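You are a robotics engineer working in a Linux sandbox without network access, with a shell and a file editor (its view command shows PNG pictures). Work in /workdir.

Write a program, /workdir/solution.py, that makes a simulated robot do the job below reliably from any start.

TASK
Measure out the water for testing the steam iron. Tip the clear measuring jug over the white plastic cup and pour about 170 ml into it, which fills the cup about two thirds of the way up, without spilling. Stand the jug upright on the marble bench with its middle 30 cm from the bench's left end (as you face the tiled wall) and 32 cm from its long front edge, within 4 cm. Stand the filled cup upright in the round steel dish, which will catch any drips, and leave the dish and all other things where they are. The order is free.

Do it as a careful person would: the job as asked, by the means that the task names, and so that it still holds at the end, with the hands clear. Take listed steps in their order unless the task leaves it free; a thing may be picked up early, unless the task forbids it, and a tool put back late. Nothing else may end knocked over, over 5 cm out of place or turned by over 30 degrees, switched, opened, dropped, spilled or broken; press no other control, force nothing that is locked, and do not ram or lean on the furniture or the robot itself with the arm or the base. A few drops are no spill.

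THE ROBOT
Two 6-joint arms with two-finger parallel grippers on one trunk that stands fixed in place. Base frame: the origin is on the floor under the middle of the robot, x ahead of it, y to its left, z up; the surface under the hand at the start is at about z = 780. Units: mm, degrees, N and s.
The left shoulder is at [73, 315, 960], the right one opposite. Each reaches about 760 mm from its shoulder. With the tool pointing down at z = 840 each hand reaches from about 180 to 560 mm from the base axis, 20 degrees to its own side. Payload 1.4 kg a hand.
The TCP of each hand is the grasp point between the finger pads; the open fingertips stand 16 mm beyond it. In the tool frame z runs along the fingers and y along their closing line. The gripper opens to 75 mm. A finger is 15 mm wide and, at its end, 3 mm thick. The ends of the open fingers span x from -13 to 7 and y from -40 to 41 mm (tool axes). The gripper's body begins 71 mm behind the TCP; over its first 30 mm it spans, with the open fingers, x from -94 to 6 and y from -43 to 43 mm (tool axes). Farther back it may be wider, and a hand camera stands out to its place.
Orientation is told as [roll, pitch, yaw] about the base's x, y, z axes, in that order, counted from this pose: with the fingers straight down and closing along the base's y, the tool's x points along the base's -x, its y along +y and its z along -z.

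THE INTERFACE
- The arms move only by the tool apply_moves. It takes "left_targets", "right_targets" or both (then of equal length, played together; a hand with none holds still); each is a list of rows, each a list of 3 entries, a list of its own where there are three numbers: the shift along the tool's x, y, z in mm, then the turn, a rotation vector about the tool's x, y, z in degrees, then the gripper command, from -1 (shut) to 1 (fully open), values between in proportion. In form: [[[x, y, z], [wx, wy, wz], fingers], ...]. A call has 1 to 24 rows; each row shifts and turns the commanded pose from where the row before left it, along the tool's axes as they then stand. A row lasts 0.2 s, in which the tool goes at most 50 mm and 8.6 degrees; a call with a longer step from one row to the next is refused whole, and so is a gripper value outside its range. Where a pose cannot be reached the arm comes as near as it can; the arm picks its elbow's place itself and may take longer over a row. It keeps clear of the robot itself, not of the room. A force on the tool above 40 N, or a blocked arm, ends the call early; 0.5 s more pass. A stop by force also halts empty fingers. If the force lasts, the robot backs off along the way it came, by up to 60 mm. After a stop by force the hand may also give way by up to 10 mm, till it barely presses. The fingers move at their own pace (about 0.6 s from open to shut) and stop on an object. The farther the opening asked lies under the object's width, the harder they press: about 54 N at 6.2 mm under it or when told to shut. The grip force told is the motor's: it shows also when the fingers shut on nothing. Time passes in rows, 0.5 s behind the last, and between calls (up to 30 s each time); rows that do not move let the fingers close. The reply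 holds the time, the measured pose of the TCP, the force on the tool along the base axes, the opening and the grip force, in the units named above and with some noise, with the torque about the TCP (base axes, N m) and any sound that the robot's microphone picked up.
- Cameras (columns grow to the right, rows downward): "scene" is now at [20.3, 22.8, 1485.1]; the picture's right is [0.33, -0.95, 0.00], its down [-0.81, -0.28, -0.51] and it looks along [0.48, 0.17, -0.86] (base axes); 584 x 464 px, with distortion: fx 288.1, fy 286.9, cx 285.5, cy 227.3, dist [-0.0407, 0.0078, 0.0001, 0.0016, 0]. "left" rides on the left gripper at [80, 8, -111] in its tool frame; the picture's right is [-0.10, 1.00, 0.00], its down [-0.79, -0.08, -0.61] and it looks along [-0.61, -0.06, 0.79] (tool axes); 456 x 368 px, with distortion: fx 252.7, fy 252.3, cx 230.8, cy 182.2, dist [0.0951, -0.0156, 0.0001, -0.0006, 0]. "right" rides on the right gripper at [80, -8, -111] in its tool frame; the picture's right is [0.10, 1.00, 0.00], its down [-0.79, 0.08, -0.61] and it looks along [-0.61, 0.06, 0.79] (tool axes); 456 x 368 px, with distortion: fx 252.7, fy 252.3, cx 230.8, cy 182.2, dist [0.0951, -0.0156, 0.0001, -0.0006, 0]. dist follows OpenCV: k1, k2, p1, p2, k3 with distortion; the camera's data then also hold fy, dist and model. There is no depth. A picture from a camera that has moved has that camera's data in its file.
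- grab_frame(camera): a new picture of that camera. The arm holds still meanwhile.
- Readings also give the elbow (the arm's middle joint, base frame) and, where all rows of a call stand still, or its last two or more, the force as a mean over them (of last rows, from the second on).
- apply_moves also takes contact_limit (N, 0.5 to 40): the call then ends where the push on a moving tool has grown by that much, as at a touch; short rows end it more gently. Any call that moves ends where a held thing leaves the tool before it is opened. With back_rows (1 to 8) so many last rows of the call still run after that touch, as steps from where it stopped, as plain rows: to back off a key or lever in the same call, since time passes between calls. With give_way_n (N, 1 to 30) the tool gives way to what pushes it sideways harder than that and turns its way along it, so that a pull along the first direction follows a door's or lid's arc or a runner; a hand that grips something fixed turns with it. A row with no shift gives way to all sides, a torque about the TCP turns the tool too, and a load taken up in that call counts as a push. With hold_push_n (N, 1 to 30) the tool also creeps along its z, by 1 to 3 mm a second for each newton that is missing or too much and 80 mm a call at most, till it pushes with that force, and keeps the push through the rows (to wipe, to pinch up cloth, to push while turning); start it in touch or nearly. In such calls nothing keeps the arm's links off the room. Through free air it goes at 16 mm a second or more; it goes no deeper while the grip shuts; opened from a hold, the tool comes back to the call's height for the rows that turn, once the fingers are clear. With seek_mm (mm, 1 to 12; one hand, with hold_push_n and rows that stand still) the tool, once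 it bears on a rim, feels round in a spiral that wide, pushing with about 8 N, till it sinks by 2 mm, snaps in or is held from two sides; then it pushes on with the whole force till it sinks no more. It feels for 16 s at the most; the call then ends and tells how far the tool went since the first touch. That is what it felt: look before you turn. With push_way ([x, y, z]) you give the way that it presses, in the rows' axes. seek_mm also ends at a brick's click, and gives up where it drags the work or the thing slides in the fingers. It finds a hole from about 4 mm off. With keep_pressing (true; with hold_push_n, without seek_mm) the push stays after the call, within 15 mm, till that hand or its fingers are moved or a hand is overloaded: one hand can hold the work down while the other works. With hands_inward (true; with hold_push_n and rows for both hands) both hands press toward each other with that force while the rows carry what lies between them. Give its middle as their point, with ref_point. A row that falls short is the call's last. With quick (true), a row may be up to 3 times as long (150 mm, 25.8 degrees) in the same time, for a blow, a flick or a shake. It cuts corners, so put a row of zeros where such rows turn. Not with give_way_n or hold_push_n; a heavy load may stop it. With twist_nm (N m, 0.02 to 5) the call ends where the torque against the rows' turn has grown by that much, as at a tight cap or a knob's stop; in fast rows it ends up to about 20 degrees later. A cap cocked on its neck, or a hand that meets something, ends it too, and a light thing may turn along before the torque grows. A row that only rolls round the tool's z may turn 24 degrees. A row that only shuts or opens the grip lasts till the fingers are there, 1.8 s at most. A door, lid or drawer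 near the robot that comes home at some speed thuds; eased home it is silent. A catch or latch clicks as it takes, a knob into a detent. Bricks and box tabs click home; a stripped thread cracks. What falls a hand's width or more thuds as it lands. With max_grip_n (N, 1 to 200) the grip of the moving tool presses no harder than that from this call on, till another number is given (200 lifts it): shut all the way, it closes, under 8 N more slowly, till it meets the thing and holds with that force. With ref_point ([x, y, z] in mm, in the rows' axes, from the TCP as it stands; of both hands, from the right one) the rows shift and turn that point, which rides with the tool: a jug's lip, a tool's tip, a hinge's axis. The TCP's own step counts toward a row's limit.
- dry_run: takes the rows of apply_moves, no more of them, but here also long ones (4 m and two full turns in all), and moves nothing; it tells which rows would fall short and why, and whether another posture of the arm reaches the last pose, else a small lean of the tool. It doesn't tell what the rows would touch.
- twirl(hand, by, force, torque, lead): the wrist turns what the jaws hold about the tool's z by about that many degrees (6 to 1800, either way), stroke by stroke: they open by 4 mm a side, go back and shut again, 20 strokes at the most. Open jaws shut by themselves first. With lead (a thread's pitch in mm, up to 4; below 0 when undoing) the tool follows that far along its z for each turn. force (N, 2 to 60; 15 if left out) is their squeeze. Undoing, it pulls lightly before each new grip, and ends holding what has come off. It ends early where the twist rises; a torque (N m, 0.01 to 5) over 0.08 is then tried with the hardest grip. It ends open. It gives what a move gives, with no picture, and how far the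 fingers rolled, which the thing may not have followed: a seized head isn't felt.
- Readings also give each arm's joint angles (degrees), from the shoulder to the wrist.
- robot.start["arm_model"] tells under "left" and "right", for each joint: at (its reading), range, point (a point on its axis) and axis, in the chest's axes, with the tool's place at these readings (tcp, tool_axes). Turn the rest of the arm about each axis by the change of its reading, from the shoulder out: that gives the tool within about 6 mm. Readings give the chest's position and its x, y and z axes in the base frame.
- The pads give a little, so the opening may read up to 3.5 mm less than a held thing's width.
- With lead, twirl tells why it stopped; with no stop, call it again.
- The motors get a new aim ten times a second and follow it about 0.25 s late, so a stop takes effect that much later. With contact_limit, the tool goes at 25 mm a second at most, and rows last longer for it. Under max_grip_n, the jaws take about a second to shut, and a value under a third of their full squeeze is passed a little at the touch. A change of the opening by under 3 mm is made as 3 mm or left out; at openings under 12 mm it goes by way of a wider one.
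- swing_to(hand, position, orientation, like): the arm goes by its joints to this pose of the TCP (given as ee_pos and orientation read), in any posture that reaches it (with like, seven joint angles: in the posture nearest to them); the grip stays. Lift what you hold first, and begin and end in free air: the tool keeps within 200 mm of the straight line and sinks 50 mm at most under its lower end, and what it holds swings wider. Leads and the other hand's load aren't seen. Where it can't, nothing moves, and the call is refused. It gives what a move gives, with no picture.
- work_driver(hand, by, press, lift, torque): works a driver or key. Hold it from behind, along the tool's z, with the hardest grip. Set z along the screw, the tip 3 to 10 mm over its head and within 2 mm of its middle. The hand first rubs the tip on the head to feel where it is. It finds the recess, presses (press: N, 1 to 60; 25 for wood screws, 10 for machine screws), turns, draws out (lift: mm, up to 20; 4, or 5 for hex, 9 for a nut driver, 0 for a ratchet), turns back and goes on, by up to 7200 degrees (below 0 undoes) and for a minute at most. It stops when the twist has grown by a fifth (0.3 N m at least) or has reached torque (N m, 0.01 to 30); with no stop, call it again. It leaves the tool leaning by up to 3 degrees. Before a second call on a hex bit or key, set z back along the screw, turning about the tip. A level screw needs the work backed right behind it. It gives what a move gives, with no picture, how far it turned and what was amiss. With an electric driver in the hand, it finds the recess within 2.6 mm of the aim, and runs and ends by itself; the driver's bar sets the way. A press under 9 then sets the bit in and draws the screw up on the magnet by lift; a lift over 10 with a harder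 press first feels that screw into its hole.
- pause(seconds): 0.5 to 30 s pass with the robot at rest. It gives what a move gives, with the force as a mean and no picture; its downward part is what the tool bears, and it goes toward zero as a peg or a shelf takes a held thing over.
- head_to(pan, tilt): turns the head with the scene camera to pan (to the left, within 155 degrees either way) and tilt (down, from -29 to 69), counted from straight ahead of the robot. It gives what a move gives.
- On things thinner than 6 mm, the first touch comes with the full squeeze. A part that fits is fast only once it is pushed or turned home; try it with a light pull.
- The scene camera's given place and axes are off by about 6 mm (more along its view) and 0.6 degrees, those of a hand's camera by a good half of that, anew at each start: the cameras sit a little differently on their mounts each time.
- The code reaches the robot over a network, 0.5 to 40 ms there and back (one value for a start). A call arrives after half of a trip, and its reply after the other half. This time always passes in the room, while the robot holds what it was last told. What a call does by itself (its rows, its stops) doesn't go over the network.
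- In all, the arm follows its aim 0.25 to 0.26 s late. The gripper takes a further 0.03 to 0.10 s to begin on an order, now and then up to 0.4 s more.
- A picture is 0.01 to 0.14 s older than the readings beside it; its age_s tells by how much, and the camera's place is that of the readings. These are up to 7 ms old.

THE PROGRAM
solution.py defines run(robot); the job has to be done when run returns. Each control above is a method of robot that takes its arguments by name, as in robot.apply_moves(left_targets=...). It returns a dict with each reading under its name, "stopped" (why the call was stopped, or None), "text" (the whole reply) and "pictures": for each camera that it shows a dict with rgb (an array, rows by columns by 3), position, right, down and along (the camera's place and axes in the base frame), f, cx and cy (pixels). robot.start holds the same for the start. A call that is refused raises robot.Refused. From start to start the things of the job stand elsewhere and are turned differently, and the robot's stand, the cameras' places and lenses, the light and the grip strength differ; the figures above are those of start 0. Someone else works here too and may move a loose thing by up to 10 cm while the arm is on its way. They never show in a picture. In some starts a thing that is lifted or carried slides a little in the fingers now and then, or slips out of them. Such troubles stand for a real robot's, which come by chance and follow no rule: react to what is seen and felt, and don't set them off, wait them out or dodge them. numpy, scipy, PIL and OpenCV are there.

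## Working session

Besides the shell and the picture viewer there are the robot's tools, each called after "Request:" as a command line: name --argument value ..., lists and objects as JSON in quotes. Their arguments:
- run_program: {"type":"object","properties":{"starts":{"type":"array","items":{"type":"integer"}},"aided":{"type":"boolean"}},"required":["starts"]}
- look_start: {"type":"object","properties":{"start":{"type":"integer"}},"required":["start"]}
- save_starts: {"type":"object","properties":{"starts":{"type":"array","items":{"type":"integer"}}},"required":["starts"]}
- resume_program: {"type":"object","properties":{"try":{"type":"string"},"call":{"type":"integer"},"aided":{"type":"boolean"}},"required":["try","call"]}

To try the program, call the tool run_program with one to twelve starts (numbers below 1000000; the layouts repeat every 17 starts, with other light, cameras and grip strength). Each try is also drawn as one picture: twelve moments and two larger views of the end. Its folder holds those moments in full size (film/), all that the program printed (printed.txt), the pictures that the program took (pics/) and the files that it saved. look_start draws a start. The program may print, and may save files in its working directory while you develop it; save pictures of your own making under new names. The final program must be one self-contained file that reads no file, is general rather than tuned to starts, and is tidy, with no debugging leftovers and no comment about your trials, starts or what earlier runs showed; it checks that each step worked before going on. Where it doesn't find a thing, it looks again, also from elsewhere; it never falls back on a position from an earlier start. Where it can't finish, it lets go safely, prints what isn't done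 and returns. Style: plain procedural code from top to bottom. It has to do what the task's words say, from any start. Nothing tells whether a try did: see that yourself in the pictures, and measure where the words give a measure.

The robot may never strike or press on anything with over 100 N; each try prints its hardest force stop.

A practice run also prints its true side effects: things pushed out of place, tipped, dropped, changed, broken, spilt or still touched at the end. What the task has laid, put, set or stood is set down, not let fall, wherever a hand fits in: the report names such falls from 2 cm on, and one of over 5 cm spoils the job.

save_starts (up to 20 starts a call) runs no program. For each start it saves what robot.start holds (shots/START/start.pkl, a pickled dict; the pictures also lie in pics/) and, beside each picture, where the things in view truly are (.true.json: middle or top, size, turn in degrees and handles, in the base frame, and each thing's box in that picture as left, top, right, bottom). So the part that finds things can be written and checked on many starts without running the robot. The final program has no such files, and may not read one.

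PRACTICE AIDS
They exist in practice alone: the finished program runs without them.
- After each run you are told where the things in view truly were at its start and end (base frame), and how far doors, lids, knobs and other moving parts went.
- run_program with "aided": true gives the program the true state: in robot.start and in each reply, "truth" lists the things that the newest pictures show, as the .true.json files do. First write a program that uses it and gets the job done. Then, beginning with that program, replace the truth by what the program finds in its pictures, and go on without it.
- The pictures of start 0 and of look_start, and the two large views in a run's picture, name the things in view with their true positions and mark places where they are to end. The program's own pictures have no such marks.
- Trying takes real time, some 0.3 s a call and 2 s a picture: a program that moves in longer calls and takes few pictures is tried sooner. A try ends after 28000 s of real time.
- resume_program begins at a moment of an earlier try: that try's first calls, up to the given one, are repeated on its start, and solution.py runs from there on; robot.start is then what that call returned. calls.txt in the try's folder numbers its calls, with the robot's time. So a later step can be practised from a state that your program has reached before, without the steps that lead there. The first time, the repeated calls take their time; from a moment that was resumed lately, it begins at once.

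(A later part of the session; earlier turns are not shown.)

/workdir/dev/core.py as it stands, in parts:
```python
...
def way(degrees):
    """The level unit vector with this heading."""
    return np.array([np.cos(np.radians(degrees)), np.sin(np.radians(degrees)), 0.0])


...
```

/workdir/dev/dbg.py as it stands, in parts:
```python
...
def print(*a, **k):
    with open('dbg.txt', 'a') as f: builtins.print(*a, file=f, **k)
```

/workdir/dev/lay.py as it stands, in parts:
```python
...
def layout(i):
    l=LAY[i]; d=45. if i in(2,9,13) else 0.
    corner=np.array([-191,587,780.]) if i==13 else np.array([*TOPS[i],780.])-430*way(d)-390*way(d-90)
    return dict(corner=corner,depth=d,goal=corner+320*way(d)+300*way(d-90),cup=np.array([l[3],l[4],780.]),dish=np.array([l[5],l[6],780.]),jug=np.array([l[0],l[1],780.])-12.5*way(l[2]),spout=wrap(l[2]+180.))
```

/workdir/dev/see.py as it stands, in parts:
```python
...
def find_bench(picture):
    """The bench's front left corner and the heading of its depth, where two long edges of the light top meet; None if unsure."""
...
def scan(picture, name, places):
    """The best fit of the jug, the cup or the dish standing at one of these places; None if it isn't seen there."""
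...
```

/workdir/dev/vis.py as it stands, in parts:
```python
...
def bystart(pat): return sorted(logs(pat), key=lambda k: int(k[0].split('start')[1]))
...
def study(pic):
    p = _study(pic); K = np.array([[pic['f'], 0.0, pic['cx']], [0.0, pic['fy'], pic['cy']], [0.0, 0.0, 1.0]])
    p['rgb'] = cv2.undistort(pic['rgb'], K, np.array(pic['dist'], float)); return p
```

```bash
cd /workdir/dev; cat a1.py; ls ../runs | tr '\n' ' '; cat ../runs/032_start5/printed.txt | tail -60 | cut -c1-200; ls /tmp/*.py
```

```text
LIP = np.array([73.5, 0, 145]); GP = np.array([-92., 0, 72]); LEAN = 70
def park(arm, swing):
    p, R = arm['pose']
    follow(arm, line((p, R), (np.array([p[0], p[1], 985.]), R), 30))
    goal = ARM_BASE[arm['hand']] + 230 * way(swing) + 50 * UP, tool_axes(swing, 25)
    follow(arm, arc(arm['hand'], arm['pose'], goal))
def view_pose(hand, target, bearing, elevation, distance, offset=12):
    cam = target + distance * (np.sin(np.radians(elevation)) * UP - np.cos(np.radians(elevation)) * way(bearing))
    R = tool_axes(bearing, 90 - elevation - 37.6 + offset)
    return cam - R @ CAMERA_IN_TOOL[hand], R
def jug_tool(L, a, b, s):
    Rj = turn(UP, a) @ turn([0, 1, 0], b)
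    return L + Rj @ (GP - LIP), Rj @ tool_axes(-90 * s, LEAN)
def run(robot):
    try: job(robot)
    finally: save_log()
def job(robot):
    arms = {h: new_arm(robot, h) for h in HANDS}; L, Rr = arms['left'], arms['right']
    for t in robot.start['truth']: TRUTH[t['name']] = t
    pan = robot.start['head pan, tilt'][0]
    park(L, 80 if pan < 40 else 20); park(Rr, -75)
    snap(arms, 'scene', 'survey')
    J = TRUTH['measuring jug']; H = np.array(J['handles'][0]); head = J['yaw'] + 180
    C = np.array(TRUTH['plastic cup']['centre']); C[2] = 880
    s = 1 if wrap(head - heading(H - ARM_BASE['left'])) > 0 else -1
    t = head - 90 * s
    axis = H + 93 * way(head); axis[2] = 780
    G = axis - 92 * way(head) + 72 * UP; R = tool_axes(t, LEAN)
    az = heading(axis - ARM_BASE['left'])
    follow(L, arc('left', L['pose'], view_pose('left', axis + 90 * UP, az, 45, 270)))
    snap(arms, 'left', 'jug over')
    v = view_pose('left', G + 35 * way(head), t, 40, 260)
    follow(L, arc('left', L['pose'], v)); snap(arms, 'left', 'handle over')
    L['opening'] = 38
    follow(L, line(L['pose'], (G - 80 * way(t) + 25 * UP, R))); settle(L); snap(arms, 'left', 'pre80')
    follow(L, line(L['pose'], (G - 40 * way(t), R), 10)); settle(L); snap(arms, 'left', 'pre40')
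    follow(L, line(L['pose'], (G, R), 6)); settle(L); snap(arms, 'left', 'pre0')
    w = set_fingers(L, 0); rep(L, 'grip'); snap(arms, 'left', 'gripped'); snap(arms, 'scene', 'gripped')
    if not 8 < w < 13: return
    L['centre'] = tool_axes(-90 * s, LEAN).T @ (np.array([5, 0, 42]) - GP)
    best = None
    azc = heading(C - ARM_BASE['left'])
    for rel in range(-60, 16, 5):
        a = azc + rel + 90 * s; m = []; y = []
        for b, z in ((20, 55), (50, 25), (70, 25)):
            q, mm = joints_for('left', *jug_tool(C - 15 * way(a) + UP * z, a, b, s)); sg = sag('left', q, 7, L['centre'])
            m.append(min(mm, joints_for('left', *arm_chain('left', q - sg)[:2])[1])); y.append(sg[3])
        score = min(min(m), 14) - y[1]
        if best is None or score > best[0]: best = (score, a, rel)
    a = best[1]; print('pour', best)
    bear = heading(C - ARM_BASE['right'])
    follow(Rr, arc('right', Rr['pose'], view_pose('right', C, bear, 45, 300))); snap(arms, 'right', 'cup empty')
    def lip_at(b):
        return C - np.interp(b, [0, 40], [55, 15]) * way(a) + UP * np.interp(b, [0, 20, 45], [90, 65, 28])
    n = 7
    poses = [(G + 40 * UP * ease((i + 1) / n - .3) , R) for i in range(n)]
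    poses[-1] = (G + 40 * UP, R)
    a0 = head; da = wrap(a - a0); L0 = axis + 40 * UP + turn(UP, head) @ LIP
    c0 = axis + 40 * UP; c1 = lip_at(0) - turn(UP, a) @ LIP
    for u in ease(np.arange(1, 16) / 15):
        aa = a0 + u * da
        poses.append(jug_tool(c0 + u * (c1 - c0) + turn(UP, aa) @ LIP, aa, 0, s))
    follow(L, poses, np.r_[7 * ease(np.arange(1, 6) / 5), np.full(len(poses) - 5, 7.)]); rep(L, 'carried')
    def shots(tag):
        snap(arms, 'scene', tag); snap(arms, 'right', tag)
        J = TRUTH['measuring jug']; print('    ', tag, J['centre'], J['yaw'], J['tilt'], J['handles'])
    settle(L); rep(L, 'settled'); shots('tilt 0'); snap(arms, 'left', 'tilt 0')
    b = 0
    for b1 in (20, 35, 40, 42, 44, 46, 48, 50, 52, 54):
        k = int((b1 - b) / 2) + 2
        if follow(L, [jug_tool(lip_at(bb), a, bb, s) for bb in b + (b1 - b) * ease(np.arange(1, k + 1) / k)]): rep(L, 'STOP'); return
        b = b1
        if b in (20, 35): settle(L)
        if b in (35, 44, 54): rep(L, 'tilt')
        shots('tilt %d' % b)
    snap(arms, 'left', 'poured')
    follow(L, [jug_tool(lip_at(bb), a, bb, s) for bb in b - b * ease(np.arange(1, 15) / 14)], np.full(14, 5.5)); rep(L, 'back'); shots('back')
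002_start13 003_start4 004_start16 005_start16 006_start3 007_start0 007_start16 008_start5 008_start8 009_start8 010_start8 011_start8 012_start8 013_start8 014_start2 014_start25 014_start5 014_start8 015_start8 016_start8 017_start8 018_start8 019_start8 020_start8 021_start8 022_start8 023_start8 024_start8 025_start8 026_start8 027_start8 028_start8 029_start8 030_start5 030_start8 031_start1 031_start11 031_start18 031_start25 031_start28 031_start8 032_start5 032_start8 033_start22 034_start17 034_start18 034_start19 034_start20 034_start21 034_start23 034_start24 034_start25 035_start19 035_start25 036_start17 036_start19 036_start25 037_start25 038_start19 039_start17 039_start19 040_start0 040_start1 040_start10 040_start11 040_start2 040_start3 040_start4 040_start5 040_start6 040_start7 040_start8 040_start9 041_start12 041_start13 041_start14 041_start15 041_start16  31.0 l grip [548.4 213.3 855.3] e [2.5 2.3 3.3] [ 1.  -0.4 -0.1] lag [ 0.4  0.6 -0.1  0.7  0.8 -1.4] w 9.7 
pour (np.float64(8.811703765383587), 18.26389640491952, -40)
 43.2 l carried [276.8 -22.6 886.3] e [  4.2   7.5 -10.7] [2.5 1.7 1.8] lag [  0.1  -2.1  -2.  -10.6   0.5   3.1] w 9.7 
 45.5 l settled [272.7 -30.1 897.3] e [0.1 0.  0.3] [-0.2  0.3  0.3] lag [ 0.1 -1.9 -2.3 -9.7  0.5  3.6] w 9.7 
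     tilt 0 [347.0, 2.0, 885.0] -159.0 5 [[273.0, -27.0, 899.0]]
     tilt 20 [346.0, 1.0, 895.0] -158.0 25 [[281.0, -25.0, 935.0]]
 52.0 l tilt [296.1 -23.5 958.2] e [ 1.6 -0.6  0.3] [ 0.1 -0.1  0.3] lag [ 0.2 -1.9 -2.  -8.2 -1.5  1.5] w 9.7 
     tilt 35 [355.0, 2.0, 903.0] -157.0 40 [[302.0, -21.0, 960.0]]
     tilt 40 [357.0, 5.0, 904.0] -156.0 45 [[309.0, -17.0, 965.0]]
     tilt 42 [357.0, 3.0, 907.0] -157.0 47 [[312.0, -18.0, 970.0]]
 57.2 l tilt [305.6 -18.5 971.3] e [-0.9  0.4 -0.6] [-0.1 -0.3 -0.7] lag [ 0.2 -1.9 -2.2 -7.3 -1.3  0.4] w 9.7 
     tilt 44 [357.0, 3.0, 908.0] -157.0 49 [[313.0, -16.0, 972.0]]
     tilt 46 [355.0, 4.0, 909.0] -156.0 51 [[314.0, -15.0, 976.0]]
     tilt 48 [357.0, 4.0, 913.0] -155.0 53 [[318.0, -15.0, 981.0]]
     tilt 50 [356.0, 3.0, 916.0] -155.0 55 [[320.0, -14.0, 986.0]]
     tilt 52 [356.0, 5.0, 919.0] -154.0 58 [[323.0, -13.0, 990.0]]
 65.3 l tilt [316.4 -13.9 995.6] e [-2.9  0.8 -3.4] [ 0.7  2.  -0. ] lag [ 0.3 -2.  -2.7 -9.2 -1.   0.7] w 9.6 
     tilt 54 [355.0, 5.0, 922.0] -152.0 60 [[325.0, -12.0, 995.0]]
 69.1 l back [283.7 -36.  912.4] e [11.1 -5.9 15.4] [-2.1 -3.5  0.7] lag [ 0.1 -1.5 -1.5 -7.2  0.2  2.2] w 9.6 
     back [359.0, -4.0, 904.0] -159.0 3 [[284.0, -33.0, 914.0]]
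/tmp/b.py
/tmp/t.py
/tmp/v.py
```

```bash
cd /workdir/dev; cat vis0.py; cat /tmp/t.py | head -60; python mont.py 032_start5 right "tilt 4,tilt 5,back" 3 1; ls -la /tmp/m.png
```

```text
exec(open('/workdir/dev/lay.py').read()); import pickle, glob, sys
def logs(pat):
    return [(f.split('/')[-2], pickle.load(open(f,'rb'))) for f in sorted(glob.glob('/workdir/runs/%s/log.pkl'%pat))]
def get(log, cam, tag): return next((e for e in log if e['cam']==cam and e['tag']==tag), None)
def tile(ims, cols, f='/tmp/m.png'):
    ims=[i if i.ndim==3 else np.dstack([i]*3) for i in ims]
    H=max(i.shape[0] for i in ims); W=max(i.shape[1] for i in ims)
    ims=[np.pad(np.clip(i,0,255).astype(np.uint8),((0,H-i.shape[0]),(0,W-i.shape[1]),(0,0))) for i in ims]
    while len(ims)%cols: ims.append(ims[0]*0)
    cv2.imwrite(f,np.vstack([np.hstack(ims[i:i+cols]) for i in range(0,len(ims),cols)])[...,::-1])
exec(open('/workdir/dev/fit0.py').read())
SH,items=pickle.load(open('/tmp/shape.pkl','rb'))
def back(it,P): return sample(it['pic']['rgb'],project(it['pic'],P@it['R'].T+it['F']))
ims=[]
def grid(im,step,x0,y0,sc):
    im=np.ascontiguousarray(im)
    for v in range(-200,200,step):
        x=int((v-x0)*sc); y=int((y0-v)*sc)
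        if 0<=x<im.shape[1]: im[-8:,x]=255; cv2.putText(im,str(v),(x-8,im.shape[0]-10),0,.3,(255,255,0))
        if 0<=y<im.shape[0]: im[y,:8]=255; cv2.putText(im,str(v),(9,y+3),0,.3,(255,255,0))
    return im
sc=3
for i in (1,5,15):
    it=items[i]; A,Z=np.meshgrid(np.arange(40,140,1/sc),np.arange(150,-5,-1/sc)); r=47.4+11.6*Z/145
    ims.append(grid(back(it,np.dstack([r*np.cos(np.radians(A)),r*np.sin(np.radians(A)),Z])),10,40,150,sc) if False else grid(back(it,np.dstack([r*np.cos(np.radians(A-180)),r*np.sin(np.radians(A-180)),Z])),10,-140,150,sc))
for i in (5,13):
    it=items[i]; X,Z=np.meshgrid(np.arange(-115,-40,1/sc),np.arange(150,-5,-1/sc)); ims.append(grid(back(it,np.dstack([X,0*X,Z])),10,-115,150,sc))
tile(ims,5,'/tmp/a.png'); ims=[]
for i in (4,6,12):
    it=items[i]; X,Y=np.meshgrid(np.arange(-70,90,1/sc),np.arange(70,-70,-1/sc)); im=back(it,np.dstack([X,Y,145+0*X])).astype(float); im=(im-np.median(im))*2.5+150
    ims.append(grid(np.clip(im,0,255).astype(np.uint8),10,-70,70,sc))
tile(ims,3,'/tmp/b.png'); tile([cv2.imread('/tmp/a.png')[...,::-1],cv2.imread('/tmp/b.png')[...,::-1]],1)
/workdir/runs/032_start5/log.pkl 35 9
-rw-r--r-- 1 agent agent 1883501 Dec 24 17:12 /tmp/m.png
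```

View /tmp/m.png

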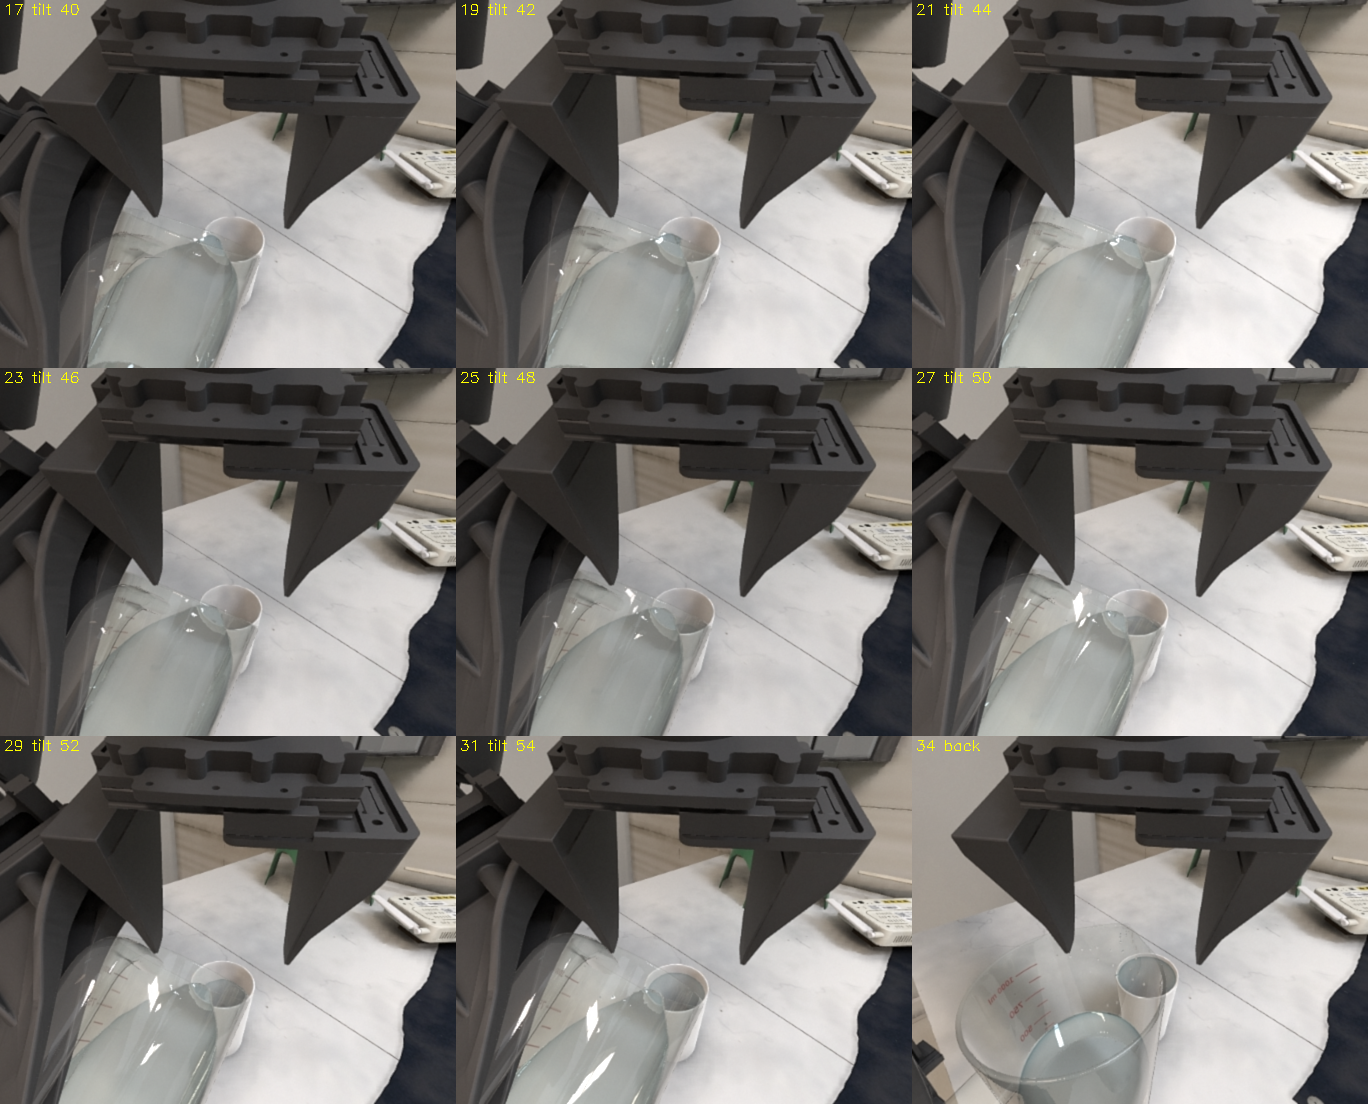

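```bash
cd /workdir; cut -c1-170 runs/039_start17/dbg.txt | sed -n 1,34p; cat > /tmp/t.py <<'E'
exec(open('/workdir/dev/vis.py').read())
def places(corner, depth):
    a, b = np.meshgrid(np.arange(20, 520, 7.), np.arange(20, 1100, 7.))
    return corner + a.reshape(-1, 1) * way(depth) + b.reshape(-1, 1) * way(depth - 90)
for name, log in bystart('04[01]*'):
    i = int(name.split('start')[1]) % 17; L = layout(i); e = log[0]
    t0 = time.time(); pic = study(e['pic']); b = find_bench(pic); t1 = time.time()
    out = [name, None if b is None else (np.round(b[0] - L['corner'])[:2], b[1] - L['depth'])]
    P = places(*(b or (L['corner'], L['depth'])))
    for n in ('jug', 'cup', 'dish'):
        f = scan(pic, n, P); out += [n, None if f is None else (np.round(f['foot'] - L[n])[:2], '%.2f' % f['score'])]
    print(*out, '%.1f %.1f' % (t1 - t0, time.time() - t1))
E
python /tmp/t.py | sed 's/array//g; s/np.float64//g'
```

```text
 37.6 l grip [449.7 333.9 853.4] e [0.9 0.3 1.4] [ 0.2 -0.5  0. ] lag [-0.1  0.6 -0.6 -0.6  0.8 -0. ] w 10.0 
carry 15 [ 32.9  18.4 135.  -70.   30. ]
dt 11.6 step [ -4.1  -2.4   9.7 -26.9   7.2 -19.7] err [-0.2 -0.4  0.7  0.3 -0.4  1.3] e [3.5 3.3 0.6] 
dt 0.8 step [-0.5 -2.5  1.7 -0.1  0.4  2.3] err [ 0.1 -0.8  0.1  0.8 -0.9 -0.2] e [ 2.3  1.8 -4.3] 
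dt 0.8 step [ 0.1 -5.1 -1.2  6.4 -0.9 -0.2] err [-0.  -0.6  0.6 -1.9 -1.2  1.2] e [-2.   1.6 -6.7] 
dt 0.7 step [-0.  -0.6  0.6 -1.9 -1.2  1.2] err [-0.  -0.5  0.6 -0.2 -1.  -0.4] e [ 3.2  3.8 -2.3] 
dt 0.9 step [ -2.5 -13.6  -2.8  14.7   0.1  -2.3] err [ 0.2  0.2  0.4 -1.  -0.2  1.5] e [-1.  -2.   1.2] 
dt 0.9 step [-11.8 -17.9   8.7   2.4   5.4  -6.2] err [ 0.2  0.  -0.2 -1.  -0.3  0.8] e [-3.7 -1.3 -4.3] 
dt 0.9 step [-17.4 -18.   11.4  -0.8   8.7  -7.4] err [ 0.1 -0.3  0.2  1.6  0.3  0.4] e [ 3.4 -2.1  5.1] 
dt 1.0 step [-23.9  -7.6   3.9   1.1  11.1 -10.6] err [ 0.4  0.1 -0.5 -1.9 -0.6  0.4] e [ -5.4   2.9 -10. ] 
dt 0.9 step [ -2.7  16.8   2.3 -19.9 -11.9 -22.1] err [-0.1 -0.7 -0.2  0.6  0.5  0.2] e [-0.6 -0.  -2.6] 
dt 0.7 step [-0.1 -0.7 -0.2  0.6  0.5  0.2] err [-0.2 -0.1  0.1 -1.  -0.5 -0.8] e [ 1.5  2.1 -3.5] 
     ready -160.0 -167 25 [ 13.9 -12.3  -7.3]
dt 0.9 step [ 2.8  4.5 -0.1 -4.2 -3.8 -0.9] err [-0.  -0.1  0.2  1.  -0.5  0.1] e [ 4.  -1.5  3.1] 
dt 0.7 step [ 2.3  5.   0.3 -2.9 -3.   0.8] err [-0.1 -0.3  0.1  0.7  0.3 -0.7] e [ 1.3 -0.7  0.6] 
dt 0.8 step [ 0.1 -0.4 -0.2  1.1  0.  -1. ] err [-0.1  0.4  0.2 -2.   0.2  0. ] e [-2.6  1.9 -1.3] 
dt 0.7 step [ 0.1  0.4 -0.1 -1.5 -0.2 -0.3] err [-0.3 -0.5  0.4  1.4  0.3  0.6] e [ 4.6 -1.7  4.1] 
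dt 0.8 step [-0.2 -0.5  0.1  1.9 -0.1  0.3] err [-0.   0.2  0.1 -0.9 -0.2 -0.2] e [-0.3  0.8 -0.7] 
dt 0.7 step [ 0.2  0.1 -0.2 -0.5 -0.5 -0.6] err [-0.2 -0.1  0.   1.4 -0.1  0.5] e [ 3.4 -1.1  3.4] 
dt 0.7 step [ 0.  -0.1 -0.3  1.9 -0.4  0.2] err [ 0.  -0.2 -0.  -0.8 -0.2 -0.6] e [-1.   1.1 -3.5] 
dt 0.8 step [ 0.2 -0.3 -0.4 -0.4 -0.5 -1. ] err [-0.1 -0.  -0.   1.5 -0.   0.5] e [ 2.6 -1.5  3.5] 
     near -160.0 -167 31 [ 15.5 -16.7  -0. ]
dt 0.8 step [-6.6 -9.4  2.1  5.9  7.8  2. ] err [-0.2  0.5 -0.3 -1.5  0.  -0.7] e [-1.8  3.3 -3.5] 
dt 10.6 step [-3.4 -5.7 -4.3  6.3 11.9  6.2] err [-0.1  0.5  0.4 -0.8 -0.4 -0.7] e [1.6 1.  2.4] 
dt 0.8 step [-2.4  3.1 -2.7 -3.1 20.   5. ] err [-0.  -0.5  0.4  1.4 -0.7 -0.6] e [ 5.3 -1.7  4.9] 
dt 0.9 step [ 3.1 11.  -6.2 -4.1 16.  -1.7] err [-0.3 -0.  -0.1  0.4  0.2  0.9] e [0.8 0.2 0.5] 
dt 0.9 step [  5.3  15.5 -13.6  -0.7  13.6  -4.2] err [-0.   0.1 -0.2  0.5  0.2  0.6] e [ 0.1 -1.2  1.3] 
dt 0.9 step [  5.6  18.5 -22.7   7.2  13.5  -5.4] err [ 0.2  0.1 -0.3 -0.   0.4  0.2] e [-1.7 -2.2 -1.7] 
dt 1.1 step [  5.6  23.3 -35.1  16.4  13.   -7.5] err [-0.1  0.   0.   0.2  0.6  0.3] e [ 1.1 -1.2  0.3] 
dt 1.0 step [  2.1  18.5 -12.4  -2.8   5.7  -3.9] err [ 0.2 -0.9 -0.5  1.2  0.5  0.5] e [  0.1  -3.3 -10.9] 
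dt 0.7 step [ 0.2  0.7  0.6 -1.5  0.5  0.5] err [ 0.   0.4  0.5  0.4  0.3 -1.2] e [ 2.7 -1.6  8.2] 
dt 0.7 step [ 0.   1.6  0.9 -1.3  0.3 -1.2] err [0.  0.4 0.1 0.1 0.  0.5] e [ 1.2 -1.1  4.5] 
dt 0.8 step [ 0.3 -0.6  2.1 -1.6 -1.  -1.3] err [ 0.1 -0.4  0.2 -0.5  1.   0.8] e [-0.2 -3.1 -5.1] 
dt 0.7 step [ 0.3 -1.3  2.1 -2.2 -0.1 -1. ] err [-0.1 -0.6  0.4 -0.4  0.5  1. ] e [ 0.6 -0.3 -5.4] 
040_start0 (([0., 5.]), (0.0)) jug (([2., 7.]), '0.49') cup (([1., 7.]), '0.60') dish (([2., 4.]), '0.72') 2.5 0.7
040_start1 (([-15.,  -5.]), (0.0)) jug (([-16.,  -0.]), '0.53') cup (([-15.,   0.]), '0.50') dish (([-15.,  -1.]), '0.79') 2.7 0.5
040_start2 (([-3., 18.]), (-1.0)) jug (([-2.,  7.]), '0.53') cup (([-3.,  6.]), '0.52') dish (([-6.,  5.]), '0.82') 2.3 0.5
040_start3 (([ 0., -5.]), (0.0)) jug (([-5., -2.]), '0.52') cup (([-4.,  0.]), '0.55') dish (([-3., -0.]), '0.71') 2.1 0.5
040_start4 (([  5., -10.]), (0.0)) jug (([  6., -10.]), '0.53') cup (([  8., -11.]), '0.59') dish (([  4., -14.]), '0.83') 2.4 0.6
040_start5 (([ 9., -5.]), (-1.0)) jug (([ -2., -10.]), '0.53') cup (([ 0., -6.]), '0.59') dish (([-1., -5.]), '0.77') 2.2 0.6
040_start6 (([-5.,  0.]), (0.0)) jug (([-10.,  -4.]), '0.56') cup (([ 1., -3.]), '0.56') dish (([ 1., -7.]), '0.81') 2.3 0.5
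040_start7 (([ 5., -5.]), (0.0)) jug (([ 3., -3.]), '0.54') cup (([ 7., -2.]), '0.57') dish (([ 8., -4.]), '0.76') 2.4 0.7
040_start8 (([-10.,  -5.]), (0.0)) jug (([-10.,  -6.]), '0.53') cup (([-4., -1.]), '0.45') dish (([-4., -2.]), '0.82') 2.5 0.5
040_start9 (([-4., 25.]), (0.0)) jug (([ 2., 19.]), '0.56') cup (([ 9., 18.]), '0.53') dish (([ 7., 22.]), '0.83') 2.4 0.6
040_start10 (([ 0., 10.]), (0.0)) jug (([-3.,  9.]), '0.51') cup (([3., 9.]), '0.51') dish (([3., 7.]), '0.82') 2.5 0.6
040_start11 (([-5., 10.]), (0.0)) jug (([-5.,  4.]), '0.53') cup (([-2.,  7.]), '0.49') dish (([-1.,  7.]), '0.74') 2.7 0.6
041_start12 (([  1., -24.]), (1.0)) jug (([  1., -17.]), '0.55') cup (([ 6., -8.]), '0.52') dish (([ 10., -11.]), '0.83') 2.4 0.5
041_start13 None jug None cup (([-7.,  2.]), '0.51') dish (([-6., -0.]), '0.80') 2.3 0.5
041_start14 (([ 5., 10.]), (0.0)) jug (([10., -1.]), '0.42') cup (([10., -1.]), '0.62') dish (([ 8., -7.]), '0.78') 2.3 0.5
041_start15 (([5., 5.]), (0.0)) jug (([ 4., -0.]), '0.44') cup (([10.,  4.]), '0.44') dish (([ 8., -0.]), '0.81') 2.5 0.5
041_start16 (([5., 0.]), (0.0)) jug (([1., 4.]), '0.51') cup (([0., 6.]), '0.52') dish (([ 2., 10.]), '0.78') 2.5 0.6
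```

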